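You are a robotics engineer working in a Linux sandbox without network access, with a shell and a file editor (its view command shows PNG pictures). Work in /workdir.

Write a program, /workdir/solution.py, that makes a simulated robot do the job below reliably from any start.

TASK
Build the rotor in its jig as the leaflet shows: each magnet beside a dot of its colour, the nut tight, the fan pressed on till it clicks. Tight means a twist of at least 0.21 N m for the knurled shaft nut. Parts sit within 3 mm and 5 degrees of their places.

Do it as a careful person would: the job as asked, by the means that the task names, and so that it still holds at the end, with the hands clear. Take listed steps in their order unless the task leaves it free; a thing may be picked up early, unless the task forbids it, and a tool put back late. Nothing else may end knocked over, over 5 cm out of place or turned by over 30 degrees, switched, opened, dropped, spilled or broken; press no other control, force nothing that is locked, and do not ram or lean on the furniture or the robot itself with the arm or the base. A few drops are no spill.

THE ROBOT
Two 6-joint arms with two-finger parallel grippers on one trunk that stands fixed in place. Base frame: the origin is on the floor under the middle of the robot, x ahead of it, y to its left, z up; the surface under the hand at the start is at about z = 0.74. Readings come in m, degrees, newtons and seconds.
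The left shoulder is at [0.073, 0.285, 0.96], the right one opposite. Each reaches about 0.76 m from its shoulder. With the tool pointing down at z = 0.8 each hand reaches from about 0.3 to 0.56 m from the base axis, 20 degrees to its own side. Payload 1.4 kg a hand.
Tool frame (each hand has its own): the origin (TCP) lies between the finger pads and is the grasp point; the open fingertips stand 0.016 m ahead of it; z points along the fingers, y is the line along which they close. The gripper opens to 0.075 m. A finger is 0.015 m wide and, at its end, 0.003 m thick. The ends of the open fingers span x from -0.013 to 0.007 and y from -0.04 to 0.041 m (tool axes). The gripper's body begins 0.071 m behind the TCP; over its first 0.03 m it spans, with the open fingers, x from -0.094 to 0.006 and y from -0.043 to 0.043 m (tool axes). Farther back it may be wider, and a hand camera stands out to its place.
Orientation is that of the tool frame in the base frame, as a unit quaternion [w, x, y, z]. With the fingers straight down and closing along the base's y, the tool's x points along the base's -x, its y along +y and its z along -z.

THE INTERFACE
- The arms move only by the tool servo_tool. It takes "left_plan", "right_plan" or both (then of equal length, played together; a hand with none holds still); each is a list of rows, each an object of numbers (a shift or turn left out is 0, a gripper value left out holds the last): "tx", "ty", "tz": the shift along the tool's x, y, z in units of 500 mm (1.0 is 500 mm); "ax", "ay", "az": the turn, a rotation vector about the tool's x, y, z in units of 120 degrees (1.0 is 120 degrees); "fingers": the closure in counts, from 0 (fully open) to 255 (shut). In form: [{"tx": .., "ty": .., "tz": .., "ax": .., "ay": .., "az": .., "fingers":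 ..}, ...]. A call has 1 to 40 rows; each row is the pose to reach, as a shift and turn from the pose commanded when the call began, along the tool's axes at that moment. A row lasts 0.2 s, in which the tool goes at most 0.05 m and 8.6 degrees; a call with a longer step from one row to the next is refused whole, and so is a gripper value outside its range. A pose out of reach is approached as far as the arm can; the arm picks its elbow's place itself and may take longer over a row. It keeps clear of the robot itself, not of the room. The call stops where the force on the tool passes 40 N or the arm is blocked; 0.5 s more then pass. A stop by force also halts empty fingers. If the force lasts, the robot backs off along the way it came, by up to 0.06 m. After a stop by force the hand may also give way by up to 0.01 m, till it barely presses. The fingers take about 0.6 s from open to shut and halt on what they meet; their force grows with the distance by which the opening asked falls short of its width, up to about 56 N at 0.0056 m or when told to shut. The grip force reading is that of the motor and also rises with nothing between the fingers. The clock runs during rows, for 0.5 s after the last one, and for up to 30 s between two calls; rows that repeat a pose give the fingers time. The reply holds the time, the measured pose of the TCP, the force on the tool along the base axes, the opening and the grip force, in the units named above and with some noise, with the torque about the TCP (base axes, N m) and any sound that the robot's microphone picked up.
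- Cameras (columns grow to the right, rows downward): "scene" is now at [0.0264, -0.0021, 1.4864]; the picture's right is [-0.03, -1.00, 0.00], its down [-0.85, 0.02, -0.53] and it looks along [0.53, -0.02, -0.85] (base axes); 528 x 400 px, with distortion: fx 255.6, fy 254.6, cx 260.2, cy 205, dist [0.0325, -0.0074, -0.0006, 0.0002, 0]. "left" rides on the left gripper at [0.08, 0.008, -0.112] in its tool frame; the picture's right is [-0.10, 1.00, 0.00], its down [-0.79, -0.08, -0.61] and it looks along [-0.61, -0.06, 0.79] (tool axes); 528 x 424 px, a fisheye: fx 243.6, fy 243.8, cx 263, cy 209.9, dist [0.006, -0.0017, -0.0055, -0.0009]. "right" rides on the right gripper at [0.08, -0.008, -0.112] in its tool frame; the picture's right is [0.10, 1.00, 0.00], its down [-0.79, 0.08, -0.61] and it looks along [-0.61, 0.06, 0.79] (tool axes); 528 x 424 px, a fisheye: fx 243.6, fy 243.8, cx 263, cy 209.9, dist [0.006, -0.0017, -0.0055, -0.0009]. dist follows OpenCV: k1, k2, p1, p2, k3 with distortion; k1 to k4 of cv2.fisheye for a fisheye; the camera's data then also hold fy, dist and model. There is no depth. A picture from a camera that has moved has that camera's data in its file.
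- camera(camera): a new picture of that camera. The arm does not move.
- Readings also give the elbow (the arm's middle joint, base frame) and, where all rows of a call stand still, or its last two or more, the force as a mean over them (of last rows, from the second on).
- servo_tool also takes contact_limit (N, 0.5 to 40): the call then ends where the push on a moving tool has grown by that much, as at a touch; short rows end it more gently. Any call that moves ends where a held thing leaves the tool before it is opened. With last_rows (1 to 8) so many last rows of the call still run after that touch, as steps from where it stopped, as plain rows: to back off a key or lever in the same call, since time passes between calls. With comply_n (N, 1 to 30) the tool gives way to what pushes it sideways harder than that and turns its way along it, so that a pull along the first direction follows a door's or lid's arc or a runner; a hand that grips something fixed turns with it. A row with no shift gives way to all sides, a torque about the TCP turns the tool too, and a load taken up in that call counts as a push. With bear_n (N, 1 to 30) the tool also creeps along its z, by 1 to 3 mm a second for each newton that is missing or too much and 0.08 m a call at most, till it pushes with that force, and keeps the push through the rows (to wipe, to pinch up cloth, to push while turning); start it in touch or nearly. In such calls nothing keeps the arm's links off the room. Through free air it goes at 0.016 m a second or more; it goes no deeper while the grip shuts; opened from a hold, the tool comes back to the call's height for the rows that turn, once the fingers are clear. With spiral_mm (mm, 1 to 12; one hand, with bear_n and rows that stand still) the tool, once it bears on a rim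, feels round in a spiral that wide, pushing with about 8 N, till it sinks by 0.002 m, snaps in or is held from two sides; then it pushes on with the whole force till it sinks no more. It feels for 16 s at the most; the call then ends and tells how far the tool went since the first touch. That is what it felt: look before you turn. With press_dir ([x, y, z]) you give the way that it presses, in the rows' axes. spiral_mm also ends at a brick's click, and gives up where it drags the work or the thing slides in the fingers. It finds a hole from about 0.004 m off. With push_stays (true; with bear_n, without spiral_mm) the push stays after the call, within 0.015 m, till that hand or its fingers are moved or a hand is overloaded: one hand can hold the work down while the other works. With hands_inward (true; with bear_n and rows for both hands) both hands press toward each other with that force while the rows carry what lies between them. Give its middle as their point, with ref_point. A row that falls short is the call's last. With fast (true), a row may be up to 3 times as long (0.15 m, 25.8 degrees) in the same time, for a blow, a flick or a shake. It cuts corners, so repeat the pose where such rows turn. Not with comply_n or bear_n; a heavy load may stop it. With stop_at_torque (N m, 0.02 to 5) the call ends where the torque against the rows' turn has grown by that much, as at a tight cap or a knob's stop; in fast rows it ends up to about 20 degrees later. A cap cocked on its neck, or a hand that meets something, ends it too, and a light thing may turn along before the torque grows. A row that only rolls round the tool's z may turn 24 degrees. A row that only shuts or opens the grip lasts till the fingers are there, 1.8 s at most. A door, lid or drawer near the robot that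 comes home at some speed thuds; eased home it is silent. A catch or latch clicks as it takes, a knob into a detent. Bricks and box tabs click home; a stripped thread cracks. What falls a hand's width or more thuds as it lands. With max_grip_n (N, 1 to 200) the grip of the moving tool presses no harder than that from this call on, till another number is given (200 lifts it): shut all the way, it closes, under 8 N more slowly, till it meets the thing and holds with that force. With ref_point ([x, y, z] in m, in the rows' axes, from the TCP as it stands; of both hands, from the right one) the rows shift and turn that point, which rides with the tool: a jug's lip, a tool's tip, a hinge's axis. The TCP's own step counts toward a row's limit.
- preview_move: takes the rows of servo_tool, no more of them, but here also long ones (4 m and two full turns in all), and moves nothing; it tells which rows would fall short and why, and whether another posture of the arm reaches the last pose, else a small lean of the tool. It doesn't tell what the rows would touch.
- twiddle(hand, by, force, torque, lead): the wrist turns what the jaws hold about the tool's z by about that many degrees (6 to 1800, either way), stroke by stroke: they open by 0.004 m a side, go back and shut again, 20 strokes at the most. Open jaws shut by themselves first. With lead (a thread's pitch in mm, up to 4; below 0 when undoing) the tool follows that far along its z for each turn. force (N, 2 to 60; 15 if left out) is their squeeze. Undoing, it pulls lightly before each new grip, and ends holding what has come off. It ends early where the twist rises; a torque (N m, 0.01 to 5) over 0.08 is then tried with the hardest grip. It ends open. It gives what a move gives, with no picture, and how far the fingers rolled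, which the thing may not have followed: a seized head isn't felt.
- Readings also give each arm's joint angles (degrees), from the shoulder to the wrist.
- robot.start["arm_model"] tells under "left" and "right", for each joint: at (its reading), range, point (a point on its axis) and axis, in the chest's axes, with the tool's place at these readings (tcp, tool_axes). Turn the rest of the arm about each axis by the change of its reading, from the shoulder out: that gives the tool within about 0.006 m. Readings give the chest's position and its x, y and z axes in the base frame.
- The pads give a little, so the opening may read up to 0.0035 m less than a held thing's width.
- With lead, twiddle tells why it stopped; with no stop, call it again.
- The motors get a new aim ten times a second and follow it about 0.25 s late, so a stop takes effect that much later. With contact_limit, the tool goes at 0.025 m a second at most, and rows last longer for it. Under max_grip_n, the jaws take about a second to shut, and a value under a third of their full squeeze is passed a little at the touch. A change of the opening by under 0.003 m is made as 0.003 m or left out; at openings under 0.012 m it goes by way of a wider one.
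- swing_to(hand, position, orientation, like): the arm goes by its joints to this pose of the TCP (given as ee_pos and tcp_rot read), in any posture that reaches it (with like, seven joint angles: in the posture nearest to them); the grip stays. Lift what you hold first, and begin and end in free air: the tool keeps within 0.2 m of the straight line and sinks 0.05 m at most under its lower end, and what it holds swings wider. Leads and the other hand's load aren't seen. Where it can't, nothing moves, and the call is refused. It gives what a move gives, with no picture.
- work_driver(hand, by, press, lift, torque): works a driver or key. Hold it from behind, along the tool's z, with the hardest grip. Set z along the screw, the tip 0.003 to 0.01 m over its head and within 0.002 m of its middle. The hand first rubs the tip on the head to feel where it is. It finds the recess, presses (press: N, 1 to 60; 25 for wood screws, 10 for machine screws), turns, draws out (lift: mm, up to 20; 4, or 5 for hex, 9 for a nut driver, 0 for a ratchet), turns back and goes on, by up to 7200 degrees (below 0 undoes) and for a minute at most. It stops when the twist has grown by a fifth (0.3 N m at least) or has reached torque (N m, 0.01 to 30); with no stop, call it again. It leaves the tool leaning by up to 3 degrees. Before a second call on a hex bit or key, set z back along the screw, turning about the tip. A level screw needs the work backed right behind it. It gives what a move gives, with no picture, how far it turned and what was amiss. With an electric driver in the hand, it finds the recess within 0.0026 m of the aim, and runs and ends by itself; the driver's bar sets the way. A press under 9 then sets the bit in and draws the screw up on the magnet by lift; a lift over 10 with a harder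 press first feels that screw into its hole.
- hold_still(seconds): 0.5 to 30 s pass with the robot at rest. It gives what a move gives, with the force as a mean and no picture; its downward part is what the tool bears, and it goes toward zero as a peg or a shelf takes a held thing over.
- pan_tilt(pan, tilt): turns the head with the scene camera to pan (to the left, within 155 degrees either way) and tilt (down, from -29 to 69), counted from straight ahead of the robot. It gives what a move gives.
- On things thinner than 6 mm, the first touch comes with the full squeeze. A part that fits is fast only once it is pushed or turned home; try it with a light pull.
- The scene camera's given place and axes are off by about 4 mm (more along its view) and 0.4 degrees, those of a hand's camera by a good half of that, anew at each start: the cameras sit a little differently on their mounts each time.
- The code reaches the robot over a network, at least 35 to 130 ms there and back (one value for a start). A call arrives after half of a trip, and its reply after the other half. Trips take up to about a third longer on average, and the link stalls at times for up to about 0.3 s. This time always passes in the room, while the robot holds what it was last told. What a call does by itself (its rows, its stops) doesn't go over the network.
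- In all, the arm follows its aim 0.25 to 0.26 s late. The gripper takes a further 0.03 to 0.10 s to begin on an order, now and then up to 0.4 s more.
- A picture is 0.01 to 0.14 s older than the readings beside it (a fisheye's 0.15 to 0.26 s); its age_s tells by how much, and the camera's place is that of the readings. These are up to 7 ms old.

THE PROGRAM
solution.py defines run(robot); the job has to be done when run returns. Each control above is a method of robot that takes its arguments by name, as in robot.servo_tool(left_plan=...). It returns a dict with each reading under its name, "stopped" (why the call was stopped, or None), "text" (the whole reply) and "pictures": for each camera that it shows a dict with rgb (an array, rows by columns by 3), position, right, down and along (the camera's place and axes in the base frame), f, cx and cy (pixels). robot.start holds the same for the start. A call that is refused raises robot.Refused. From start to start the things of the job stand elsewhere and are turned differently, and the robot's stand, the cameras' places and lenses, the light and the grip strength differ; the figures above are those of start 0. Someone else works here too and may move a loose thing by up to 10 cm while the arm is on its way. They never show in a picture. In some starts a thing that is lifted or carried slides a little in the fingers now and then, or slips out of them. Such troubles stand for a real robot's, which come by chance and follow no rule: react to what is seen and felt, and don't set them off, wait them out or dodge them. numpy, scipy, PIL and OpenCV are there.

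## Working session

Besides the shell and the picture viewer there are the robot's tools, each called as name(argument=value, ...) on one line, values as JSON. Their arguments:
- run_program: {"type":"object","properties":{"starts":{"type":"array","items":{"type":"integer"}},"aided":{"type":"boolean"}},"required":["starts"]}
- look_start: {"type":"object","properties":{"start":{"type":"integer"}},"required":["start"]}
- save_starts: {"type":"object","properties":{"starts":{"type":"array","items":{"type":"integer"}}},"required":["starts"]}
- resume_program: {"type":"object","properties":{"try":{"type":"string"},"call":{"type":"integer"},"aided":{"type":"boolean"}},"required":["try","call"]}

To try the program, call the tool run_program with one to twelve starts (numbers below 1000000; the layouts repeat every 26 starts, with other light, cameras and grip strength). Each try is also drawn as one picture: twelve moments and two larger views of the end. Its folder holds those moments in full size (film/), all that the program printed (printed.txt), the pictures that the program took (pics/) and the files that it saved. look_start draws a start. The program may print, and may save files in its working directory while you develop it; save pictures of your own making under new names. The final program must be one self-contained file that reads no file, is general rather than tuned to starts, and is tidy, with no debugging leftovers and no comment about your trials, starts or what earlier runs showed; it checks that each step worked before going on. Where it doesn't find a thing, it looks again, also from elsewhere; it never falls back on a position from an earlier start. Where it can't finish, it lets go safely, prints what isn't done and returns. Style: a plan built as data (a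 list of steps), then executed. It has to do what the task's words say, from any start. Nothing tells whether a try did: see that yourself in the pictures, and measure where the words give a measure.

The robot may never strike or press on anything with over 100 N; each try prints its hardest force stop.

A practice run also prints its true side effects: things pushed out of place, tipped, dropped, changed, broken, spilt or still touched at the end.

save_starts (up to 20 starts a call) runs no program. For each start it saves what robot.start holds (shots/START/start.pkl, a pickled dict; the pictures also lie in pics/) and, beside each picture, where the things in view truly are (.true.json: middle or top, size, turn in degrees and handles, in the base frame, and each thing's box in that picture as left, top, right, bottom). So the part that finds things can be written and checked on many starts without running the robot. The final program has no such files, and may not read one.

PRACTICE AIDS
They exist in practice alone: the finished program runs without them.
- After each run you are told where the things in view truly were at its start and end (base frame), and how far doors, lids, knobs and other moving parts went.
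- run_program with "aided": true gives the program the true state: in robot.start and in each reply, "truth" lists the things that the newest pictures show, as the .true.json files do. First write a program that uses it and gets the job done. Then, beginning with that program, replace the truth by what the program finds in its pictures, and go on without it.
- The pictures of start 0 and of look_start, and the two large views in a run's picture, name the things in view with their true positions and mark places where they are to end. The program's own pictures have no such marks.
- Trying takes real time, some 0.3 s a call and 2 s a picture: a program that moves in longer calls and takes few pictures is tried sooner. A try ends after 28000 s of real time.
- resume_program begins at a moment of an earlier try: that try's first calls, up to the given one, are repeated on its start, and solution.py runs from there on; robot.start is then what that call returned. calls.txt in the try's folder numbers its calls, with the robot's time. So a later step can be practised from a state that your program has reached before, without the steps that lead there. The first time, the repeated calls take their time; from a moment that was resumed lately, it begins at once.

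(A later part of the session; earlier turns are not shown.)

```bash
cd /workdir && cat src/c_world.py src/d_find.py
```

```text
# ---------------------------------------------------------------- what is known about the room

def spread(x, y, z, tip_x, tip_y, yaw):
    """Standard deviations of a pose, given in mm and degrees."""
    return np.r_[np.array([x, y, z]) * MM, np.array([tip_x, tip_y, yaw]) * DEG]


PLAY = DEG * np.array([0.1, 0.1, 0.12, 0.15, 0.15, 0.15])
CREEP = spread(0.05, 0.05, 0, 0, 0, 0.1)
FAIR_SHARE = 0.45


class Thing:
    """A rigid thing, whose pose is counted from the base or from the hand that holds it."""

    def __init__(self, kind, states):
        self.kind, self.shapes, self.states = kind, SHAPES[kind], states
        self.base, self.hand = np.eye(4), None


class World:
    """A Kalman filter over the errors of the joints and cameras and over the poses of all things."""

    def __init__(self):
        self.mean, self.cover, self.things, self.spare = np.zeros(0), np.zeros((0, 0)), [], []
        self.offset = {hand: self.allot([2 * DEG] * 6) for hand in HANDS}
        self.sag = {hand: self.allot([0, 3 * DEG, 3 * DEG, 3 * DEG, 0, 0] + np.full(6, 1e-4)) for hand in HANDS}
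        self.play = {hand: self.allot(PLAY) for hand in HANDS}
        self.mount = {hand: self.allot(spread(2, 1.5, 2.5, 0.2, 0.2, 0.2)) for hand in HANDS}
        self.head = self.allot(spread(3, 3, 4, 0.4, 0.4, 0.4))
        self.joints, self.width = {}, {}

    def allot(self, sigma):
        first = len(self.mean)
        self.mean = np.r_[self.mean, np.zeros(6)]
        self.cover = np.pad(self.cover, (0, 6))
        self.cover[first:, first:] = np.diag(np.square(sigma))
        return slice(first, first + 6)

    def add(self, kind, T, sigma):
        thing = Thing(kind, self.spare.pop() if self.spare else self.allot(sigma))
        self.things.append(thing)
        self.put(thing, T, sigma)
        return thing

    def remove(self, thing):
        """Give up a thing; the next one to be added gets its states."""
        self.things.remove(thing)
        self.spare.append(thing.states)

    def put(self, thing, T, sigma, hand=None, about=None):
        """Forget where a thing was: it is now at T, and rides with hand if one is named."""
        thing.hand, thing.base = hand, inverse(self.tool(hand)) @ T if hand else T
        self.mean[thing.states], self.cover[thing.states], self.cover[:, thing.states] = 0, 0, 0
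        self.doubt(thing, sigma, about)

    def doubt(self, thing, sigma, about=None):
        """Allow for an unknown move of a thing, along and about the axes of the pose about."""
        if about is not None and thing.hand:
            about = inverse(self.tool(thing.hand)) @ about
        about = pose(thing.base[:3, 3]) if about is None else about
        root = np.kron(np.eye(2), about[:3, :3])
        root[:3, 3:] = np.cross(about[:3, :3].T, thing.base[:3, 3] - about[:3, 3]).T
        self.cover[thing.states, thing.states] += root * np.square(sigma) @ root.T

    def loosen(self, states, sigma):
        self.cover[states, states] += np.diag(np.square(sigma))

    def note(self, hand, reading):
        """Take in a new reading of the tool's pose; the play of a joint is forgotten as it turns."""
        q = joints_for(hand, reading)[0]
        travel = np.abs(q - self.joints.get(hand, q))
        kept = np.exp(-(travel + 0.3 * travel.mean()) / (8 * DEG))
        play = self.play[hand]
        self.mean[play] *= kept
        self.cover[play] *= kept[:, None]
        self.cover[:, play] *= kept
        self.loosen(play, PLAY * np.sqrt(1 - kept ** 2))
        self.joints[hand] = q

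    def slope(self, hand, q):
        """How the true joint angles exceed the read ones, per unit of each state."""
        T, axes, points = forward(hand, q)
        weight = np.cross(carry(T, np.array([-0.044, 0, -0.11])) - points, -UP)
        out = np.zeros((6, len(self.mean)))
        out[:, self.offset[hand]] = out[:, self.play[hand]] = np.eye(6)
        out[:, self.sag[hand]] = np.diag((weight * axes).sum(1))
        return out

    def reading_for(self, hand, T):
        """The pose that the arm reads when its tool truly is at T."""
        q = joints_for(hand, T)[0]
        return forward(hand, q - self.slope(hand, q) @ self.mean)[0]

    def place(self, hand, base, states, x):
        """The pose of something at the states x, and its steps per unit of each state."""
        T, J, axes = base if states is None else nudged(base, x[states]), np.zeros((6, len(x))), np.eye(3)
        if hand:
            slope = self.slope(hand, self.joints[hand])
            tool, joint_axes, points = forward(hand, self.joints[hand] + slope @ x)
            T, axes = tool @ T, tool[:3, :3]
            J = np.c_[np.cross(joint_axes, T[:3, 3] - points), joint_axes].T @ slope
        if states is not None:
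            J[:, states] = np.kron(np.eye(2), axes)
        return T, J

    def tool(self, hand):
        return self.place(hand, np.eye(4), None, self.mean)[0]

    def pose(self, thing):
        return self.place(thing.hand, thing.base, thing.states, self.mean)[0]

    def camera(self, name, picture, x):
        if name == "scene":
            return self.place(None, picture.told, self.head, x)
        return self.place(name, MOUNT[name], self.mount[name], x)

    def bodies(self, x):
        """Shapes, pose and steps of all things, and then of each hand's two fingers and palm."""
        out = [(thing.shapes, *self.place(thing.hand, thing.base, thing.states, x)) for thing in self.things]
        for hand in HANDS:
            for shapes, side in ((FINGERS[1], 1), (FINGERS[-1], -1), (PALM, 0)):
                out.append((shapes, *self.place(hand, pose([0, side * self.width[hand] / 2, 0]), None, x)))
        return out

    def scene(self):
        return [body[:2] for body in self.bodies(self.mean)]

    def standing(self, *but):
        return [(thing.shapes, thing.base) for thing in self.things if not thing.hand and thing not in but]

    def view(self, name, picture):
        return View(picture, self.camera(name, picture, self.mean)[0])

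    def outline(self, name, picture, chosen, x):
        """The outline of the chosen bodies, and the pixels by which it moves per unit of each state."""
        bodies, (camera, steps) = self.bodies(x), self.camera(name, picture, x)
        outline = Outline([body[:2] for body in bodies], picture, camera, chosen)
        J = -outline.lever(camera[:3, 3]) @ steps
        for k in chosen:
            mine = outline.body == k
            J[mine] += outline.lever(bodies[k][1][:3, 3])[mine] @ bodies[k][2]
        return outline, J

    def search(self, name, picture, chosen, x, cover):
        """Draw likely states at random, ever nearer the best so far, till the outline lies on edges."""
        outline, J = self.outline(name, picture, chosen, x)
        if len(J) < 12:
            return x
        values, vectors = np.linalg.eigh(cover)
        root = vectors * np.sqrt(np.maximum(values, 0))
        values, ways = np.linalg.eigh((J @ root).T @ (J @ root) / len(J))
        root, pixels = root @ ways[:, :-7:-1], np.sqrt(np.maximum(values[:-7:-1], 1e-12))
        width, random = 1.3 * pixels, np.random.default_rng(0)
        bodies, (camera, steps) = self.bodies(x), self.camera(name, picture, x)
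        centre, own = bodies[chosen[0]][1][:3, 3], bodies[chosen[0]][2] * (len(chosen) == 1)
        relative = own - np.r_[steps[:3] + np.cross(steps[3:].T, centre - camera[:3, 3]).T, steps[3:]]
        best = np.zeros((1, 6))
        while width[0] > 1.2:
            draws = np.repeat(best, 3000 // len(best) if width[0] > 6 else 600 // len(best), 0)
            draws[1:] += random.normal(size=draws[1:].shape) * width / pixels
            step = draws @ (relative @ root).T
            pivot = camera[:3, 3] if len(chosen) > 1 else centre
            moves = np.tile(np.eye(4), (len(step), 1, 1))
            moves[:, :3, :3] = turn(step[:, 3:])
            moves[:, :3, 3] = step[:, :3] + np.cross(step[:, 3:], pivot - centre) + pivot - moves[:, :3, :3] @ pivot
            score = outline.scores(moves, np.clip(width[0] / 5, 0.8, 3)) - 0.002 * (draws ** 2).sum(1)
            best, width = draws[np.argsort(-score)[:6]], np.minimum(width, width[0] / 3.5)
        return x + root @ best[0]

    def refine(self, name, picture, chosen, x, reaches):
        """Fit the states to the edges near the outline; gives them, their covariance and each body's share met."""
        prior = np.linalg.inv(self.cover)
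        for reach in reaches:
            outline, J = self.outline(name, picture, chosen, x)
            if not len(J):
                return self.mean, self.cover, {}
            offset, quality = outline.measure(reach)
            count = np.bincount(outline.body)[outline.body]
            trust, step = (quality > 0.15) / (0.3 + count / 150), np.zeros(len(x))
            for scale in (1.0, 0.5, 0.25, 0.25):
                weight = trust / (1 + ((offset - J @ step) / (scale * reach)) ** 2)
                info = prior + J.T @ (J * weight[:, None])
                step = np.linalg.solve(info, J.T @ (weight * offset) + prior @ (self.mean - x))
            x = x + step
        met = (quality > 0.15) & (np.abs(offset - J @ step) < 0.9)
        shares = {k: met[outline.body == k].mean() for k in chosen if (outline.body == k).sum() >= 10}
        return x, np.linalg.inv(info), shares

    def observe(self, name, picture, fingers=False):
        """Learn from a picture. Gives, for each thing in view, the share of its outline that was met."""
        if name != "scene":
            self.note(name, picture.told @ inverse(MOUNT[name]))
        for thing in self.things:
            self.loosen(thing.states, CREEP)
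        eye = self.camera(name, picture, self.mean)[0][:3, 3]
        near = [k for k, thing in enumerate(self.things) if thing.kind != "leaflet"
                and np.linalg.norm(self.pose(thing)[:3, 3] - eye) < (1.5 if name == "scene" else 0.5)]
        steady = sorted((k for k in near if not self.things[k].hand), key=lambda k: self.things[k].kind != "jig")
        x = self.search(name, picture, steady, self.mean, self.cover) if len(steady) > 1 else self.mean
        for k in near:
            own = np.zeros_like(self.cover)
            states = self.things[k].states
            own[states, states] = self.cover[states, states]
            if np.trace(own[states, states][:3, :3]) > (0.8 * MM) ** 2 or self.things[k].hand:
                x = self.search(name, picture, [k], x, own)
        if fingers:
            first = len(self.things) + 3 * HANDS.index(name)
            near += [first, first + 1]
        x, cover, shares = self.refine(name, picture, near, x, (8, 5, 3, 2) if fingers else (4, 3, 2))
        good = [k for k in shares if shares[k] > FAIR_SHARE]
        if len(good) < len(shares):
            x, cover, _ = self.refine(name, picture, good, x, (2,))
        self.mean, self.cover = x, (cover + cover.T) / 2
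        for thing in self.things:
            thing.base, self.mean[thing.states] = nudged(thing.base, x[thing.states]), 0
        return {self.things[k]: share for k, share in shares.items() if k < len(self.things)}


# ---------------------------------------------------------------- finding things in a picture

BENCH = np.array([[0.22, -0.58], [0.92, 0.58]])
LOOKS = {kind: (SHAPES[kind], [0]) for kind in ("jig", "stand", "fan", "ring", "nut")}
LOOKS.update({colour: (SHAPES[colour], DEG * np.arange(0, 180, 15)) for colour in ("red", "blue")})
LOOKS["core"] = ([Drum(28, 0, 32, "iron", "iron side"), disc(24, 32, "plate"), disc(17, 32.1, "iron"),
                  disc(6.4, 32.2, "hole")], [0])
LOOKS["shaft"] = (SHAPES["shaft"][:-1], [0])
LOOKS["holder"] = (SHAPES["holder"] + [box((8, 2.5), 15, 37, "purple", "purple", at, outline=False) for at in POCKETS],
                   DEG * np.arange(-174, 1, 6))


class View:
    """A picture from a known place, with the spot on the bench that lies behind each pixel."""

    def __init__(self, picture, camera):
        self.picture, self.camera, self.eye = picture, camera, camera[:3, 3]
        uv = np.dstack(np.meshgrid(*map(np.arange, picture.rgb.shape[1::-1])))
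        self.rays = (picture.directions(uv) @ camera[:3, :3].T).reshape(picture.rgb.shape)
        self.ground = self.level(self.rays, TABLE)
        self.bench = ((self.ground > BENCH[0]) & (self.ground < BENCH[1])).all(-1) & picture.holds(uv)
        self.colours = features(picture.rgb)
        green = self.bench & (self.colours[..., 1] < -0.25)
        self.colours -= np.median(self.colours[green], axis=0) if green.any() else PALETTE[0]

    def level(self, rays, z):
        return self.eye[:2] + rays[..., :2] * (z - self.eye[2]) / np.minimum(rays[..., 2:], -1e-6)

    def pixel(self, points):
        return self.picture.pixels((points - self.eye) @ self.camera[:3, :3])

    def window(self, shapes, T, margin):
        """The rows and columns that hold a body."""
        corners = np.array([s.middle + s.bound * way for s in shapes for way in np.r_[np.eye(3), -np.eye(3)]])
        uv = self.pixel(carry(T, corners))
        low, high = np.maximum(uv.min(0) - margin, 0).astype(int), np.maximum(uv.max(0) + margin + 1, 0).astype(int)
        return slice(low[1], high[1]), slice(low[0], high[0])

    def render(self, scene, window):
        """The colours, less the bench's, and the owners that a scene would give in a window."""
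        rays = self.rays[window]
        _, colour, owner = cast(scene, self.eye, rays.reshape(-1, 3))
        return (PALETTE - PALETTE[0])[colour].reshape(rays.shape), owner.reshape(rays.shape[:2])

    def blank(self, scene):
        """Paint over what is already explained."""
        hidden = self.render(scene, np.s_[:, :])[1] >= 0
        self.colours[(cv2.dilate(hidden.astype(np.uint8), np.ones((3, 3))) > 0) | ~self.bench] = 0

    def leaflet(self):
        """The leaflet's pose, from the lower edge of the largest bright patch."""
        bright = (self.bench & (self.colours[..., 0] > 0.45)).astype(np.uint8)
        _, labels, stats, _ = cv2.connectedComponentsWithStats(bright)
        sheet = labels == 1 + stats[1:, cv2.CC_STAT_AREA].argmax()
        columns = np.flatnonzero(sheet.any(0))
        x, y = self.ground[len(sheet) - 1 - sheet[::-1, columns].argmax(0), columns].T
        slope, start = siegelslopes(x, y)
        ends = y[np.abs(start + slope * y - x) < 10 * MM]
        middle = (ends.min() + ends.max()) / 2
        return upright(start + slope * middle, middle, TABLE, -np.arctan(slope))

    def patches(self):
        """Middle and half size, in pixels, of each patch that isn't of the bench's colour."""
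        odd = self.bench & (np.linalg.norm(cv2.blur(self.colours, (2, 2)) * [0.7, 1, 0.7], axis=-1) > 0.33)
        joined = cv2.morphologyEx(odd.astype(np.uint8), cv2.MORPH_CLOSE, np.ones((3, 3)))
        _, _, stats, _ = cv2.connectedComponentsWithStats(joined)
        return [(s[:2] + s[2:4] // 2, s[2:4] // 2) for s in stats[1:] if s[4] >= 12]

    def match(self, shapes, T, reach):
        """Slide the looks of a body over the picture; gives the best likeness and the pose there."""
        rows, columns = self.window(shapes, T, 3)
        template, owner = self.render([(shapes, T)], (rows, columns))
        if not (owner >= 0).any():
            return 0.0, T
        template = cv2.GaussianBlur(template, (0, 0), 0.8)
        mask = cv2.dilate((owner >= 0).astype(np.float32), np.ones((5, 5)))
        padded = np.pad(self.colours, ((reach[1],) * 2, (reach[0],) * 2, (0, 0)))
        area = padded[rows.start:, columns.start:][:len(mask) + 2 * reach[1], :mask.shape[1] + 2 * reach[0]]
        own = (template ** 2).sum()
        energy = cv2.matchTemplate((area ** 2).sum(-1), mask, cv2.TM_CCORR)
        likeness = 2 * cv2.matchTemplate(area, template, cv2.TM_CCORR) / (own + energy)
        _, best, _, at = cv2.minMaxLoc(likeness)
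        middle = carry(T, shapes[0].middle)
        ray = self.picture.directions(self.pixel(middle) + at - reach)[0] @ self.camera[:3, :3].T
        return best, shifted(T, np.r_[self.level(ray, middle[2]) - middle[:2], 0])

    def find(self, kinds):
        """The likeness and pose of one thing of each kind, no two of them in the same place."""
        places, fits = [], []
        for (u, v), half in self.patches():
            for k, kind in enumerate(kinds):
                shapes, yaws = LOOKS[kind]
                likeness, T = max((self.match(shapes, upright(*self.ground[v, u], TABLE, yaw), half + 6)
                                   for yaw in yaws), key=lambda fit: fit[0])
                at = self.pixel(carry(T, shapes[0].middle))
                place = next((i for i, other in enumerate(places) if np.linalg.norm(at - other) < 7), len(places))
                places[place:place + 1] = [at]
                fits.append((likeness, k, place, T))
        table = {(k, place): (likeness, T) for likeness, k, place, T in sorted(fits, key=lambda fit: fit[0])}
        worth = [[table.get((k, place), [0])[0] for place in range(len(places) + len(kinds))] for k in range(len(kinds))]
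        return {kinds[k]: table.get((k, place), (0, None)) for k, place in zip(*linear_sum_assignment(worth, True))}

    def choose(self, scenes, window):
        """For each of several scenes, how badly it explains the pixels on which they differ."""
        looks = np.array([cv2.GaussianBlur(self.render(scene, window)[0], (0, 0), 0.7) for scene in scenes])
        differ = looks.std(0).sum(-1) > 0.02
        error = self.colours[window][differ] - looks[:, differ]
        error -= np.median(error, axis=(0, 1))
        return np.minimum((error ** 2).sum(-1), 1.5).sum(1)

    def redness(self, points):
        """Above 0.4 on red paint and below -0.4 on blue."""
        rgb = self.picture.sample(((points - self.eye) @ self.camera[:3, :3])[None])[0] + 14
        return np.log(rgb[:, 0] / rgb[:, 2])
```

```bash
cd /workdir && cat src/e_arm.py src/f_plan.py
```

```text
# ---------------------------------------------------------------- driving the arms

OPEN = 75 * MM
FRICTION = DEG * np.array([0.04, 0.28, 0.13, 0.5, 0.45, 0.37])
STIFFNESS = np.array([400, 400, 400, 14, 14, 14])
WEIGHT = {"shaft": 1.6, "core": 3.8, "ring": 0.9, "nut": 0.4}
MOST_BIAS = spread(4, 4, 4, 1, 1, 1)


class Trouble(Exception):
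    """A step didn't go as it should."""


class Rig:
    """The robot, with its latest readings and what has been learnt from them."""

    def __init__(self, robot):
        self.robot, self.world, self.state, self.snapped = robot, World(), {}, False
        self.take(robot.start)
        self.arms = {hand: Arm(self, hand) for hand in HANDS}

    def take(self, reply):
        self.state.update(reply)
        self.snapped |= any(line.startswith("heard") and ("snap" in line or "click" in line)
                            for line in reply.get("text", "").splitlines())
        for hand in HANDS:
            self.world.note(hand, self.reading(hand))
            self.world.width[hand] = self.state[hand + "_width"]

    def reading(self, hand):
        w, x, y, z = self.state[hand + "_tcp_rot"]
        return pose(self.state[hand + "_ee_pos"], Rotation.from_quat([x, y, z, w]).as_matrix())

    def call(self, control, **arguments):
        try:
            reply = getattr(self.robot, control)(**arguments)
        except self.robot.Refused as refusal:
            raise Trouble(f"{control} was refused: {refusal}") from None
        self.take(reply)
        return reply

    def picture(self, camera):
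        time.sleep(0.5)
        return Picture(self.call("camera", camera=camera)["pictures"][camera])


class Arm:
    """Poses given to an arm are true ones; only its aim is counted as the readings are."""

    def __init__(self, rig, hand):
        self.rig, self.world, self.hand = rig, rig.world, hand
        self.aim, self.aim_known, self.bias = rig.reading(hand), False, np.zeros(6)
        self.held, self.held_width = None, 0.0

    @property
    def tool(self):
        return self.world.tool(self.hand)

    @property
    def width(self):
        return self.world.width[self.hand]

    def send(self, aims, width=None, **options):
        """Play a list of aims, in steps and calls as long as servo_tool takes them."""
        steps = []
        for last, aim in zip([self.aim] + aims, aims):
            steps += along(last, aim, 45 * MM, 8 * DEG)
        for part in np.array_split(steps, len(steps) // 20 + 1):
            rows = []
            for step in inverse(self.aim) @ part:
                values = np.r_[step[:3, 3] / 0.5, Rotation.from_matrix(step[:3, :3]).as_rotvec() / (120 * DEG)]
                rows.append(dict(zip(("tx", "ty", "tz", "ax", "ay", "az"), values.tolist())))
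                if width is not None:
                    rows[-1]["fingers"] = int(np.clip(round(255 * (1 - width / OPEN)), 0, 255))
            stopped = self.rig.call("servo_tool", **{self.hand + "_plan": rows}, **options)["stopped"]
            self.aim = part[-1]
            if stopped:
                for arm in self.rig.arms.values():
                    arm.aim, arm.aim_known = self.rig.reading(arm.hand), False
            if self.held and self.width < 0.6 * self.held_width:
                lost, self.held = self.held, None
                self.world.put(lost, upright(*self.world.pose(lost)[:2, 3], TABLE), spread(15, 15, 0.1, 0.1, 0.1, 3))
                raise Trouble(f"the {lost.kind} slipped out of the fingers")
            if stopped:
                raise Trouble(stopped)

    def grip(self, width, force=200):
        self.send([self.aim], width, max_grip_n=force)

    def shut_on(self, grip, what):
        self.grip(0, grip.force)
        if not -3.5 * MM < self.width - grip.width < 0.4 * MM:
            raise Trouble(f"the grip missed the {what}")

    def find_aim(self):
        """After a stop the robot's own aim is not known: set it anew, where the arm stands."""
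        if not self.aim_known:
            self.aim, self.aim_known = self.rig.reading(self.hand), True
            self.rig.call("swing_to", hand=self.hand, position=self.aim[:3, 3].tolist(),
                          orientation=self.rig.state[self.hand + "_tcp_rot"],
                          like=self.rig.state[self.hand + "_joint angles"])

    def aim_for(self, q, way, push):
        """The aim that brings joints, moving that way, to q: they stop short, and give under a load or a push."""
        T, axes, points = forward(self.hand, q)
        weight = (WEIGHT.get(self.held.kind, 0) if self.held else 0) - push
        sag = weight * (np.cross(T[:3, 3] - points, UP) * axes).sum(1) / STIFFNESS
        slack = FRICTION * np.tanh(np.cbrt(4 * way / FRICTION))
        return nudged(forward(self.hand, q + sag + slack)[0], self.bias)

    def follow(self, goals, rest=2, push=0.0):
        """Take the tool through the goals, pushing down with a force at each, and rest for some rows."""
        self.find_aim()
        joints = [self.world.joints[self.hand]] * 3
        joints += [joints_for(self.hand, self.world.reading_for(self.hand, goal))[0] for goal in goals]
        aims = [self.aim_for(q, q - before, force)
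                for before, q, force in zip(joints, joints[3:], np.broadcast_to(push, len(goals)))]
        self.send(aims + aims[-1:] * rest)

    def line(self, goal, step=12 * MM):
        self.follow(along(self.tool, goal, step, 5 * DEG))

    def travel(self, goal):
        """Go through free air, round whatever stands in the way."""
        points = np.vstack([finger_cloud(self.width), BODY_CLOUD])
        if self.held:
            points = np.vstack([points, carry(self.held.base, cloud(self.held.shapes, 8 * MM))])
        self.bias *= np.exp(-np.linalg.norm(gap(self.tool, goal)[:3]) / 0.3)
        for corner in route(self.hand, self.tool, goal, points, self.world.standing()):
            self.follow(between(self.hand, self.tool, corner, 35 * MM, 7 * DEG), rest=0)

    def settle(self, goal, point, within, tries=8):
        """Bring the tool to goal, so that a point given in its axes is within (across, up, tilt) of its place."""
        for attempt in range(tries):
            miss, twist = carry(goal, point) - carry(self.tool, point), gap(self.tool, goal)[3:]
            off = np.array([np.linalg.norm(miss[:2]), abs(miss[2]), np.linalg.norm(twist)])
            if (off < np.multiply(within, 1 + 0.1 * attempt)).all():
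                return
            self.line(goal)
            self.bias = np.clip(self.bias + 0.3 * gap(self.tool, goal), -MOST_BIAS, MOST_BIAS)

    def bear(self, rotation, pushes, shift=0.0):
        """Press down with the fingertips where they stand, with one force after the other, or drag them along."""
        there = pose(carry(self.tool, TIP) - rotation @ TIP, rotation)
        self.follow([shifted(there, shift * share) for share in np.linspace(0, 1, len(pushes))], push=pushes)


# ---------------------------------------------------------------- choosing grips and ways

Grip = namedtuple("Grip", "tips width room force headings")
ANY_HEADING = DEG * np.arange(-180, 180, 5)
GRIPS = {   # height of the fingertips on the part, its width there, extra opening, squeeze in N, headings in its axes
    "shaft": [Grip(80 * MM, 12 * MM, 24 * MM, 45, ANY_HEADING)],
    "core": [Grip(12 * MM, 56 * MM, 19 * MM, 50, ANY_HEADING)],
    "ring": [Grip(5.5 * MM, 28 * MM, 18 * MM, 40, ANY_HEADING)],
    "nut": [Grip(4 * MM, 28 * MM, 16 * MM, 40, ANY_HEADING)],
    "fan": [Grip(3 * MM, 54 * MM, 18 * MM, 35, ANY_HEADING)],
    "red": [Grip(20 * MM, 16 * MM, 12 * MM, 50, (0, np.pi)), Grip(20 * MM, 5 * MM, 14 * MM, 50, (np.pi / 2, -np.pi / 2))],
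}
GRIPS["blue"] = GRIPS["red"]
End = namedtuple("End", "poses rise opening")   # where a part may lie, how far it goes straight up, share of the opening
Hold = namedtuple("Hold", "cost hand grip tool picks")   # the tool's pose in the part's axes, the pose picked at each end
NO_HOLD = Hold(np.inf, None, None, None, None)
PAD, TIP = np.array([0, 0, 9 * MM]), np.array([5.9 * MM, 0, 15.6 * MM])
PITCHES = DEG * np.r_[10:55:2.5, 55:71:5]
PARKED = {hand: pose([0.22, 0.5 * SIDE[hand], 0.98], pointing(45 * DEG * SIDE[hand], 10 * DEG)) for hand in HANDS}


def cloud(shapes, step):
    return np.vstack([shape.edges(np.ones(3), step)[:, :3] for shape in shapes])


FINGER_CLOUD = {side: np.vstack([cloud(FINGERS[side][:3], 4 * MM), cloud(FINGERS[side][3:], 11 * MM)])
                for side in FINGERS}
BODY_CLOUD = cloud(PALM + CAMERA_ARM, 12 * MM)


def finger_cloud(width):
    return np.vstack([points + [0, side * width / 2, 0] for side, points in FINGER_CLOUD.items()])


def distances(points, scene, far=25 * MM):
    """How near a cloud of points comes to each body of a scene."""
    out = np.full(len(scene), far)
    low, high = points.min(0), points.max(0)
    for k, (shapes, T) in enumerate(scene):
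        for shape in shapes:
            middle = carry(T, shape.middle)
            if np.linalg.norm(middle - np.clip(middle, low, high)) < shape.bound + far:
                out[k] = min(out[k], shape.distance((points - T[:3, 3]) @ T[:3, :3]).min())
    return out


def clearance(points, scene, far=25 * MM):
    return distances(points, scene, far).min(initial=far)


def gripping(grip, heading, pitch):
    """The tool's pose in the axes of an upright part that it grips."""
    R = pointing(heading, pitch)
    return pose(np.r_[-(R @ PAD)[:2], grip.tips - (R @ TIP)[2]], R)


def strain(hand, T):
    """The cost of working at the arm's limits."""
    ease = ease_of_reach(hand, T)
    return np.where(ease > 4, 60 / np.clip(ease, 4, 60) - 1, np.inf)


def crowding(T, width, scene):
    """The cost of the hand's nearness to things."""
    body = carry(T, BODY_CLOUD)
    room = np.r_[distances(carry(T, finger_cloud(width)), scene), distances(body, scene) - 3 * MM,
                 body[:, 2].min() - TABLE]
    return np.inf if room.min() < 0.5 * MM else 12 * np.exp(-room / (3 * MM)).sum()


def best_hold(ends, grips, scene, hands=HANDS):
    """The easiest hold on a part that serves at each of ends."""
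    options = []
    for grip in grips:
        tools = np.array([gripping(grip, heading, pitch) for heading in grip.headings for pitch in PITCHES])
        for hand in hands:
            cost, picks = np.tile(((PITCHES / DEG - 27) / 15) ** 2, len(grip.headings)), []
            for end in ends:
                T = np.array(end.poses)[:, None] @ tools
                strains = np.maximum(strain(hand, T), strain(hand, shifted(T, UP * end.rise)))
                cost, picks = cost + strains.min(0), picks + [strains.argmin(0)]
            options += [Hold(cost[i], hand, grip, tools[i], [pick[i] for pick in picks])
                        for i in np.flatnonzero(cost < np.inf)]
    best = NO_HOLD
    for hold in sorted(options, key=lambda option: option.cost):
        cost = hold.cost
        for end, pick in zip(ends, hold.picks):
            if cost < best.cost:
                cost += crowding(end.poses[pick] @ hold.tool, hold.grip.width + end.opening * hold.grip.room, scene)
        best = min(best, hold._replace(cost=cost), key=lambda option: option.cost)
    return best


def best_swing(T, grip):
    """The hand, pitch, and first and last heading of the longest easy clockwise stroke round an upright part."""
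    options = []
    for hand in HANDS:
        out = T[:3, 3] - SHOULDER[hand]
        headings = np.arctan2(out[1], out[0]) + DEG * np.linspace(52, -52, 17)
        for pitch in DEG * np.arange(25, 46, 5):
            ease = ease_of_reach(hand, pose(T[:3, 3]) @ [gripping(grip, heading, pitch) for heading in headings])
            worth = np.minimum(ease[ease > 10], 20).sum() - abs(pitch / DEG - 30)
            options.append((worth, hand, pitch, headings[ease > 10]))
    _, hand, pitch, headings = max(options, key=lambda option: option[0])
    return hand, pitch, headings[0], headings[-1]


def along(start, goal, step, angle):
    """Poses from start, left out, to goal, along a straight line."""
    whole = gap(start, goal)
    count = int(max(np.linalg.norm(whole[:3]) / step, np.linalg.norm(whole[3:]) / angle)) + 1
    return [nudged(start, whole * (i + 1) / count) for i in range(count)]


def between(hand, start, goal, step, angle):
    """Poses from start, left out, to goal, along a straight line of the joints."""
    q0, q1 = joints_for(hand, start)[0], joints_for(hand, goal)[0]
    poses = np.array([forward(hand, q0 + (q1 - q0) * share)[0] for share in np.linspace(0, 1, 7)])
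    legs = np.array([gap(a, b) for a, b in zip(poses, poses[1:])])
    count = 6 * max(np.linalg.norm(legs[:, :3], axis=1).max() / step, np.linalg.norm(legs[:, 3:], axis=1).max() / angle)
    return [forward(hand, q0 + (q1 - q0) * share)[0] for share in np.linspace(0, 1, int(count) + 2)[1:]]


def inward(hand, T):
    """The level direction from a pose toward a shoulder."""
    return unit((SHOULDER[hand] - T[:3, 3]) * [1, 1, 0])


def lifted(hand, T, height):
    """T raised to a height, and drawn toward the shoulder as far as the arm needs for it."""
    choices = [shifted(T, UP * max(height - T[2, 3], 0) + inward(hand, T) * far) for far in np.arange(0, 0.25, 0.01)]
    return max(choices, key=lambda choice: min(ease_of_reach(hand, choice), 12))


def backed(tool, far):
    return shifted(tool, far * unit(UP * 0.4 - tool[:3, 2]))


def level_axes(tool):
    """A level pose at the finger pads, with y along the line on which they close."""
    return upright(*carry(tool, PAD), np.arctan2(-tool[0, 1], tool[1, 1]))


def route(hand, start, goal, points, scene):
    """The corners of a low way for the hand's cloud of points that keeps clear of a scene."""
    def room(T):
        cloud_there = carry(T, points)
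        return min(clearance(cloud_there, scene), cloud_there[:, 2].min() - TABLE)

    def tightness(corners):
        worst = 0.0
        for a, b in zip([start] + corners, corners):
            for T in between(hand, a, b, 12 * MM, 5 * DEG):
                needed = min(own + 0.25 * np.linalg.norm(T[:3, 3] - end[:3, 3]) for end, own in ends)
                worst = max(worst, min(needed, 22 * MM) - room(T))
        return worst

    ends = [(T, min(room(T), 8 * MM) - 2 * MM) for T in (start, goal)]
    ways = [[goal]] + [[lifted(hand, T, height) for T in (start, goal) if T[2, 3] < height] + [goal]
                       for height in np.arange(0.82, 1.05, 0.03)]
    tried = []
    for corners in ways:
        tried.append((tightness(corners), corners))
        if tried[-1][0] <= 0:
            break
    return min(tried, key=lambda way: way[0])[1]
```

```bash
cd /workdir && cat src/g_bench.py src/h_hands.py
```

```text
# ---------------------------------------------------------------- looking at the bench

KEYED, MAGNETS = ("shaft", "core"), ("red", "blue")
FOUND = spread(15, 15, 0.1, 0.1, 0.1, 5)
RESTING = spread(1.5, 1.5, 0.1, 0.1, 0.1, 2)
WOBBLE = spread(0, 0, 0.03, 0.25, 0.25, 0.3)
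SLIP = spread(0.1, 0.05, 0.1, 0.1, 0.25, 0.3)
ABOVE, ASIDE = (15 * DEG, 40 * MM, 160 * MM), (25 * DEG, -55 * MM, 140 * MM)   # the tool's pitch, lead and height
LOOKOUTS = {hand: [pose([x, y * SIDE[hand], z], pointing(heading * DEG * SIDE[hand], pitch * DEG))
                   for x, y, z, heading, pitch in ((0.36, 0.16, 0.97, -15, 10), (0.48, 0.12, 0.93, -30, 25),
                                                   (0.5, 0.33, 0.95, 0, 15))] for hand in HANDS}


class Bench:
    """Keeps track of where everything is."""

    def __init__(self, robot):
        self.rig = Rig(robot)
        self.world, self.arms = self.rig.world, self.rig.arms
        self.part, self.magnets, self.dots, self.rotor, self.picture = {}, [], [], None, None

    def look(self, hand, slips=(1,), **options):
        """Take a picture and learn from it; a held part may have shifted in the fingers since the last."""
        self.picture, arm = self.rig.picture(hand), self.arms[hand]
        if self.rotor:
            self.world.doubt(self.rotor, WOBBLE, self.world.pose(self.part["jig"]) @ pose(UP * 27 * MM))
        for slip in slips:
            if arm.held:
                self.world.doubt(arm.held, slip * SLIP, level_axes(arm.tool))
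            shares = self.world.observe(hand, self.picture, **options)
            if not arm.held or shares.get(arm.held, 0) > FAIR_SHARE:
                break
        return shares

    def sees(self, hand, thing):
        return self.look(hand).get(thing, 0) > FAIR_SHARE

    def parked(self, hand):
        return np.linalg.norm(gap(self.arms[hand].tool, PARKED[hand])[:3]) < 50 * MM

    def park(self, but=None):
        for hand in HANDS:
            if hand != but and not self.parked(hand):
                self.arms[hand].travel(PARKED[hand])

    def survey(self):
        """Find everything with the head's camera, then learn each arm's errors from its own camera."""
        for thing in list(self.world.things):
            self.world.remove(thing)
        for arm in self.arms.values():
            arm.line(shifted(arm.tool, UP * max(0.97 - arm.tool[2, 3], 0)), 30 * MM)
        self.park()
        self.rig.call("pan_tilt", pan=0, tilt=55)
        picture = self.rig.picture("scene")
        view = self.world.view("scene", picture)
        self.world.add("leaflet", view.leaflet(), RESTING)
        for kinds in (("holder", "jig", "stand"), ("fan", "core", "shaft", "ring", "nut")):
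            view.blank(self.world.standing())
            for kind, (_, T) in view.find(kinds).items():
                self.part[kind] = self.world.add(kind, upright(*BENCH[1], TABLE) if T is None else T, FOUND)
                self.part[kind].shapes = LOOKS[kind][0]
        self.world.observe("scene", picture)
        for hand, arm in self.arms.items():
            self.park(but=hand)
            for lookout in LOOKOUTS[hand][:2]:
                arm.travel(lookout)
                self.look(hand, fingers=True)

    def inspect(self, thing, stance=ABOVE, slant=0.0):
        """Look at a thing from near by; gives the view, if it is there."""
        pitch, lead, height = stance
        centre, options = self.world.pose(thing)[:3, 3], []
        for hand in HANDS:
            out = centre - SHOULDER[hand]
            heading = np.arctan2(out[1], out[0]) + slant
            wish = pose([*centre[:2] + polar(lead, heading), TABLE + height], pointing(heading, pitch))
            goal = lifted(hand, wish, centre[2] + 120 * MM if lead > 0 else 0)
            cost = np.linalg.norm(gap(wish, goal)[:2]) + 0.1 * np.linalg.norm(out) + 0.025 * self.parked(hand)
            options.append((cost, hand, goal))
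        _, hand, goal = min(options, key=lambda option: option[0])
        self.park(but=hand)
        if self.arms[hand].width < OPEN - 8 * MM:
            self.arms[hand].grip(OPEN)
        self.arms[hand].travel(goal)
        return self.world.view(hand, self.picture) if self.sees(hand, thing) else None

    def overviews(self):
        """Views of the bench from one place after another."""
        self.park()
        yield self.world.view("scene", self.rig.picture("scene"))
        for hand, arm in self.arms.items():
            for lookout in LOOKOUTS[hand]:
                self.park(but=hand)
                arm.travel(lookout)
                self.look(hand)
                yield self.world.view(hand, self.picture)

    def locate(self, thing):
        """Look at a thing from near by, and seek it all over the bench if it has gone; gives the view."""
        thing.shapes = LOOKS[thing.kind][0]
        self.world.doubt(thing, RESTING)
        view, overviews = self.inspect(thing), self.overviews()
        while not view:
            overview = next(overviews, None)
            if not overview:
                raise Trouble(f"the {thing.kind} can't be found")
            overview.blank([body for body in self.world.scene() if body[0] is not thing.shapes])
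            likeness, T = overview.find([thing.kind])[thing.kind]
            if likeness > 0.4:
                self.world.put(thing, T, FOUND)
                view = self.inspect(thing)
        if thing.kind in KEYED:
            self.read_mark(thing, view)
        return view

    def read_mark(self, thing, view):
        """Find how a shaft or core is turned, from its white mark, and the colours of the core's dots."""
        shapes = core_shapes(["purple"] * 6) if thing.kind == "core" else SHAPES["shaft"]
        yaws = DEG * np.arange(-180, 180, 4)
        for slant in (50 * DEG, -50 * DEG, None):
            at = self.world.pose(thing)[:3, 3]
            misfit = view.choose([[(shapes, upright(*at, yaw))] for yaw in yaws], view.window(shapes, pose(at), 0))
            best = yaws[misfit.argmin()]
            rival = misfit[np.abs(wrap(yaws - best)) > 14 * DEG].min()
            if rival - misfit.min() > 0.1 * (np.median(misfit) - misfit.min()) + 1 or not slant:
                break
            view = self.inspect(thing, slant=slant) or view
        T = upright(*at, best)
        if thing.kind == "core":
            dots = carry(T, np.array([[*polar(DOT_RADIUS, angle), 32] for angle in SLOTS]) * MM)
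            self.dots = ["red" if redness > 0 else "blue" for redness in view.redness(dots)]
            shapes = core_shapes(self.dots)
        thing.shapes = shapes
        self.world.put(thing, T, spread(0.7, 0.7, 0.2, 0.3, 0.3, 3))

    def read_magnets(self):
        """See which pockets of the holder still have a magnet, and of which colour."""
        holder = self.part["holder"]
        while self.magnets:
            self.world.remove(self.magnets.pop())
        view = self.locate(holder)
        holder.shapes = SHAPES["holder"]
        for x, y in POCKETS:
            T = self.world.pose(holder) @ upright(x * MM, y * MM, POCKET_FLOOR, np.pi / 2)
            redness = np.median(view.redness(carry(T, np.outer([20, 24, 28], UP) * MM)))
            if abs(redness) > 0.55:
                kind = "red" if redness > 0 else "blue"
                self.magnets.append(self.world.add(kind, T, spread(0.7, 0.7, 0.1, 0.7, 0.7, 2)))


# ---------------------------------------------------------------- moving parts about

# A part may go to any of several like frames on a carrier. Heights of its foot over the frame: where it meets
# the work, where it is let go and where it comes to rest. The fingers then open by a share of their room.
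Place = namedtuple("Place", "carrier frames entry free rest opening")
ANY_YAW = [upright(0, 0, 0, yaw) for yaw in DEG * np.arange(-180, 180, 15)]
SEARCH = [(0, 0, 0), (0, 0, 0), (-1.3, 0, 0), (1.3, 0, 0), (0, 1.2, 4), (0, -1.2, -4), (-2.8, 0, 0), (2.8, 0, 0),
          (0, 0, 9), (0, 0, -9)]   # mm along and across the hand's heading, and degrees of twist
EASY_HOLD = 9


class Handler(Bench):
    """Picks parts up and puts them in places."""

    def at(self, place, height, frame=0):
        base = self.world.pose(place.carrier) if place.carrier else pose(UP * TABLE)
        return base @ place.frames[frame] @ pose(UP * height)

    def end(self, place):
        poses = [self.at(place, place.free, frame) for frame in range(len(place.frames))]
        return End(poses, place.entry + 12 * MM - place.free, place.opening)

    def offset(self, thing, place):
        """A thing's pose, counted from a place."""
        return inverse(self.at(place, 0)) @ self.world.pose(thing)

    def rise(self, thing):
        """How far a part has to go straight up to come clear of everything."""
        points, scene = carry(self.world.pose(thing), cloud(thing.shapes, 3 * MM)), self.world.standing(thing)
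        return next((up for up in MM * np.arange(20, 100, 5) if clearance(points + UP * up, scene) > 8 * MM), 100 * MM)

    def hold_for(self, thing, end):
        here = End([self.world.pose(thing)], self.rise(thing), 1)
        return best_hold([here, end], GRIPS[thing.kind], self.world.standing(thing))

    def stopovers(self, thing):
        """Places where a part can be set down, each with a cost: free spots on the bench, and the shaft's stand."""
        scene = self.world.standing(thing)
        grid = [np.array([x, y, TABLE]) for x in np.arange(0.33, 0.61, 0.03) for y in np.arange(-0.39, 0.4, 0.03)]
        free = [spot for spot in grid if clearance(spot[None] + UP * 3 * MM, scene, 70 * MM) > 60 * MM]
        places = [(0, Place(self.part["stand"], ANY_YAW, 28 * MM, 12 * MM, 6 * MM, 1))] if thing.kind == "shaft" else []
        for y in (0, 0.14, -0.14, 0.28, -0.28):
            spot = min(free, key=lambda spot: np.hypot(spot[0] - 0.42, spot[1] - y)) - UP * TABLE
            places.append((20 * (thing.kind == "shaft"), Place(None, [shifted(T, spot) for T in ANY_YAW], 0, -MM, 0, 1)))
        return places

    def bring(self, thing, place):
        """Move a part to its place; where no one grip serves, set it down on the way or draw it nearer."""
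        for _ in range(4):
            cost, hold, stop = self.best_way(thing, place)
            if cost == np.inf:
                self.drag(thing)
            else:
                arm = self.pick(thing, hold)
                self.set_down(arm, stop._replace(frames=[stop.frames[hold.picks[1]]]), hold.grip)
                if stop is place:
                    return
            self.locate(thing)
        raise Trouble(f"no grip on the {thing.kind} serves")

    def best_way(self, thing, place):
        """The cost, the first hold and the first stop of the easiest way of a part to its place."""
        hold = self.hold_for(thing, self.end(place))
        ways = [(hold.cost, hold, place)]
        for cost, stop in self.stopovers(thing) if hold.cost > EASY_HOLD else []:
            for frames in [[frame] for frame in stop.frames] if thing.kind in KEYED + MAGNETS else [stop.frames]:
                there = stop._replace(frames=frames)
                first = self.hold_for(thing, self.end(there))
                if EASY_HOLD + cost + first.cost < min(way[0] for way in ways):
                    second = best_hold([self.end(there), self.end(place)], GRIPS[thing.kind], self.world.standing(thing))
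                    ways.append((EASY_HOLD + cost + first.cost + min(second.cost, 60), first, there))
        return min(ways, key=lambda way: way[0])

    def approach(self, arm, thing, tool, width):
        """Bring the opened hand to a pose that is given in a thing's axes."""
        self.park(but=arm.hand)
        arm.grip(width)
        arm.travel(backed(self.world.pose(thing) @ tool, 55 * MM))
        for height in (4 * MM, 0, None):
            if not self.sees(arm.hand, thing):
                raise Trouble(f"the {thing.kind} isn't where it was")
            if height:
                arm.line(shifted(self.world.pose(thing) @ tool, UP * height))
            elif height == 0:
                arm.settle(self.world.pose(thing) @ tool, PAD, (0.9 * MM, 0.9 * MM, 0.8 * DEG))

    def pick(self, thing, hold):
        arm = self.arms[hold.hand]
        self.approach(arm, thing, hold.tool, hold.grip.width + hold.grip.room)
        arm.shut_on(hold.grip, thing.kind)
        self.attach(arm, thing)
        self.lift(arm)
        return arm

    def attach(self, arm, thing):
        """The closing fingers centre a part and square it to their pads."""
        tool, T = arm.tool, self.world.pose(thing)
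        across, pads = tool[:3, 1], level_axes(tool)
        height = pads[2, 3] - T[2, 3]
        middle, up = carry(T, UP * height), unit(T[:3, 2] - across * (T[:3, 2] @ across))
        front = T[:3, 0]
        if thing.kind in MAGNETS:
            front = max((across, -across, np.cross(across, up), np.cross(up, across)), key=lambda way: way @ front)
        front = unit(front - up * (front @ up))
        T = pose(middle - across * ((middle - tool[:3, 3]) @ across) - up * height, np.c_[front, np.cross(up, front), up])
        self.world.put(thing, T, spread(0.6, 0.3, 0.8, 0.4, 0.7, 0.5 if thing.kind in MAGNETS else 2), arm.hand, pads)
        arm.held, arm.held_width = thing, arm.width

    def lift(self, arm):
        arm.line(shifted(arm.tool, UP * self.rise(arm.held)), 6 * MM)

    def tool_for(self, arm, place, height, dodge=(0, 0, 0)):
        """The tool's pose with the held part at a height over a place, but shifted and twisted by dodge."""
        part = self.at(place, height) @ upright(0, 0, 0, dodge[2] * DEG)
        tool = part @ inverse(arm.held.base)
        return shifted(tool, level_axes(tool)[:3, :2] @ dodge[:2] * MM)

    def set_down(self, arm, place, grip):
        arm.travel(self.tool_for(arm, place, place.entry + 12 * MM))
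        self.lower(arm, place, self.enter(arm, place))
        self.release(arm, grip.width + place.opening * grip.room)

    def line_up(self, arm, place, dodge):
        """Look and correct till the held part hangs just over its place; tells whether it was seen there."""
        for _ in range(6):
            seen = self.look(arm.hand, slips=(1, 15, 45)).get(arm.held, 0) > FAIR_SHARE
            goal = self.tool_for(arm, place, place.entry + 4 * MM, dodge)
            before, crooked = arm.tool, np.linalg.norm(gap(arm.tool, goal)[3:]) > 4 * DEG
            if crooked:
                arm.follow([shifted(before, UP * 6 * MM)] + along(before, shifted(goal, UP * 8 * MM), 5 * MM, 3 * DEG))
                continue
            arm.settle(goal, arm.held.base[:3, 3], (0.7 * MM, 1.3 * MM, 1.2 * DEG))
            if np.linalg.norm(gap(before, arm.tool)[:3]) < 2 * MM:
                return seen
        return False

    def feel(self, arm, place, height, dodge):
        """Move the held part toward a height, though it may be in touch, and see where it has got to."""
        arm.line(self.tool_for(arm, place, height, dodge), 2.5 * MM)
        self.world.loosen(self.world.play[arm.hand], PLAY)
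        self.look(arm.hand, slips=(2,))
        return self.offset(arm.held, place)[:3, 3]

    def enter(self, arm, place):
        """Peck at the work till the held part goes on or in; gives the twist with which it did."""
        for dodge in SEARCH:
            seen = self.line_up(arm, place, dodge)
            if place.entry == place.rest:
                return 0
            if not seen:
                continue
            x, y, z = self.feel(arm, place, place.entry - 4 * MM, dodge)
            if z < place.entry - 1.5 * MM or np.hypot(x, y) < 2 * MM + np.hypot(*dodge[:2]) * MM:
                if self.feel(arm, place, place.entry - 9 * MM, dodge)[2] < place.entry - 4.5 * MM:
                    return dodge[2]
            arm.line(self.tool_for(arm, place, place.entry + 6 * MM), 4 * MM)
        raise Trouble(f"the {arm.held.kind} won't go on")

    def lower(self, arm, place, twist):
        """Let the held part down, twisting it where it binds."""
        height = self.offset(arm.held, place)[2, 3]
        while height > place.free + 2 * MM:
            for more in (0, 2, -2) if arm.held.kind in MAGNETS else (0, 4, -4, 9, -9, 15, -15):
                now = self.feel(arm, place, max(height - 10 * MM, place.free - 2 * MM), (0, 0, twist + more))[2]
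                if now < max(height - 3 * MM, place.free + 2 * MM):
                    height, twist = now, twist + more
                    break
            else:
                return

    def release(self, arm, opening):
        """Take the strain off the arm, open the fingers and draw back."""
        thing = arm.held
        arm.line(arm.tool)
        arm.held = None
        self.world.put(thing, self.world.pose(thing), spread(1, 1, 4, 1, 1, 2))
        arm.grip(opening)
        arm.line(backed(arm.tool, 50 * MM), 8 * MM)

    def tips_on(self, thing, point, width, hands=HANDS):
        """The easiest hold that has the fingertips, width apart, just over a point in a thing's axes."""
        end = End([self.world.pose(thing) @ pose(point)], 5 * MM, 0)
        hold = best_hold([end], [Grip(1.5 * MM, width, 0, 0, ANY_HEADING)], self.world.standing(thing), hands)
        return hold._replace(tool=pose(point) @ hold.tool) if hold.hand else hold

    def press(self, thing, hold, pushes, shift=None):
        """Press on a thing with the fingertips, ever harder till just after it snaps; or press and draw it along by shift."""
        if not hold.hand:
            raise Trouble(f"the {thing.kind} is out of reach")
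        arm, last = self.arms[hold.hand], 0
        self.approach(arm, thing, hold.tool, hold.grip.width)
        rotation = arm.tool[:3, :3]
        for push in pushes:
            snapped = self.rig.snapped
            arm.bear(rotation, np.linspace(last, push, 4))
            last = push
            if snapped:
                break
        if shift is not None:
            arm.bear(rotation, np.full(12, last), shift)
        arm.bear(rotation, np.linspace(last, 0, 4))
        arm.line(backed(arm.tool, 50 * MM), 6 * MM)

    def drag(self, thing):
        """Slide a part that is too far away to grip toward an arm, with the fingertips on its top."""
        T, top = self.world.pose(thing), max((s for s in thing.shapes if not s.paint), key=lambda s: s.middle[2])
        points, scene, options = carry(T, cloud(thing.shapes, 4 * MM)), self.world.standing(thing), []
        for hand in HANDS:
            way = max((turn(UP * angle * DEG) @ inward(hand, T) * 55 * MM for angle in (0, 20, -20, 40, -40)),
                      key=lambda way: min(clearance(points + way * share, scene, 15 * MM) for share in (0.5, 1)))
            point = 0.65 * top.radius * unit(way) @ T[:3, :3] + UP * top.high
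            options.append((self.tips_on(thing, point, 0, [hand]), way))
        hold, way = min(options, key=lambda option: option[0].cost)
        self.press(thing, hold, (4, 8), way)
        self.world.put(thing, shifted(T, way), FOUND)

    def let_go(self):
        """After a mishap: set down what is held, and draw the hands back."""
        for hand, arm in self.arms.items():
            if arm.held:
                self.lift(arm)
                tool, scene = inverse(arm.held.base), self.world.standing()
                grip = Grip(0, arm.width, min(16 * MM, OPEN - arm.width), 0, ())

                def effort(option):
                    T = self.at(option[1], option[1].free) @ tool
                    return option[0] + strain(hand, T) + crowding(T, grip.width + grip.room, scene)

                places = [(cost, place._replace(frames=[frame]))
                          for cost, place in self.stopovers(arm.held) for frame in place.frames]
                self.set_down(arm, min(places, key=effort)[1], grip)
            elif not self.parked(hand):
                arm.grip(min(arm.width + 12 * MM, OPEN))
                arm.line(lifted(hand, backed(arm.tool, 20 * MM), min(arm.tool[2, 3] + 50 * MM, 0.95)), 8 * MM)
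```

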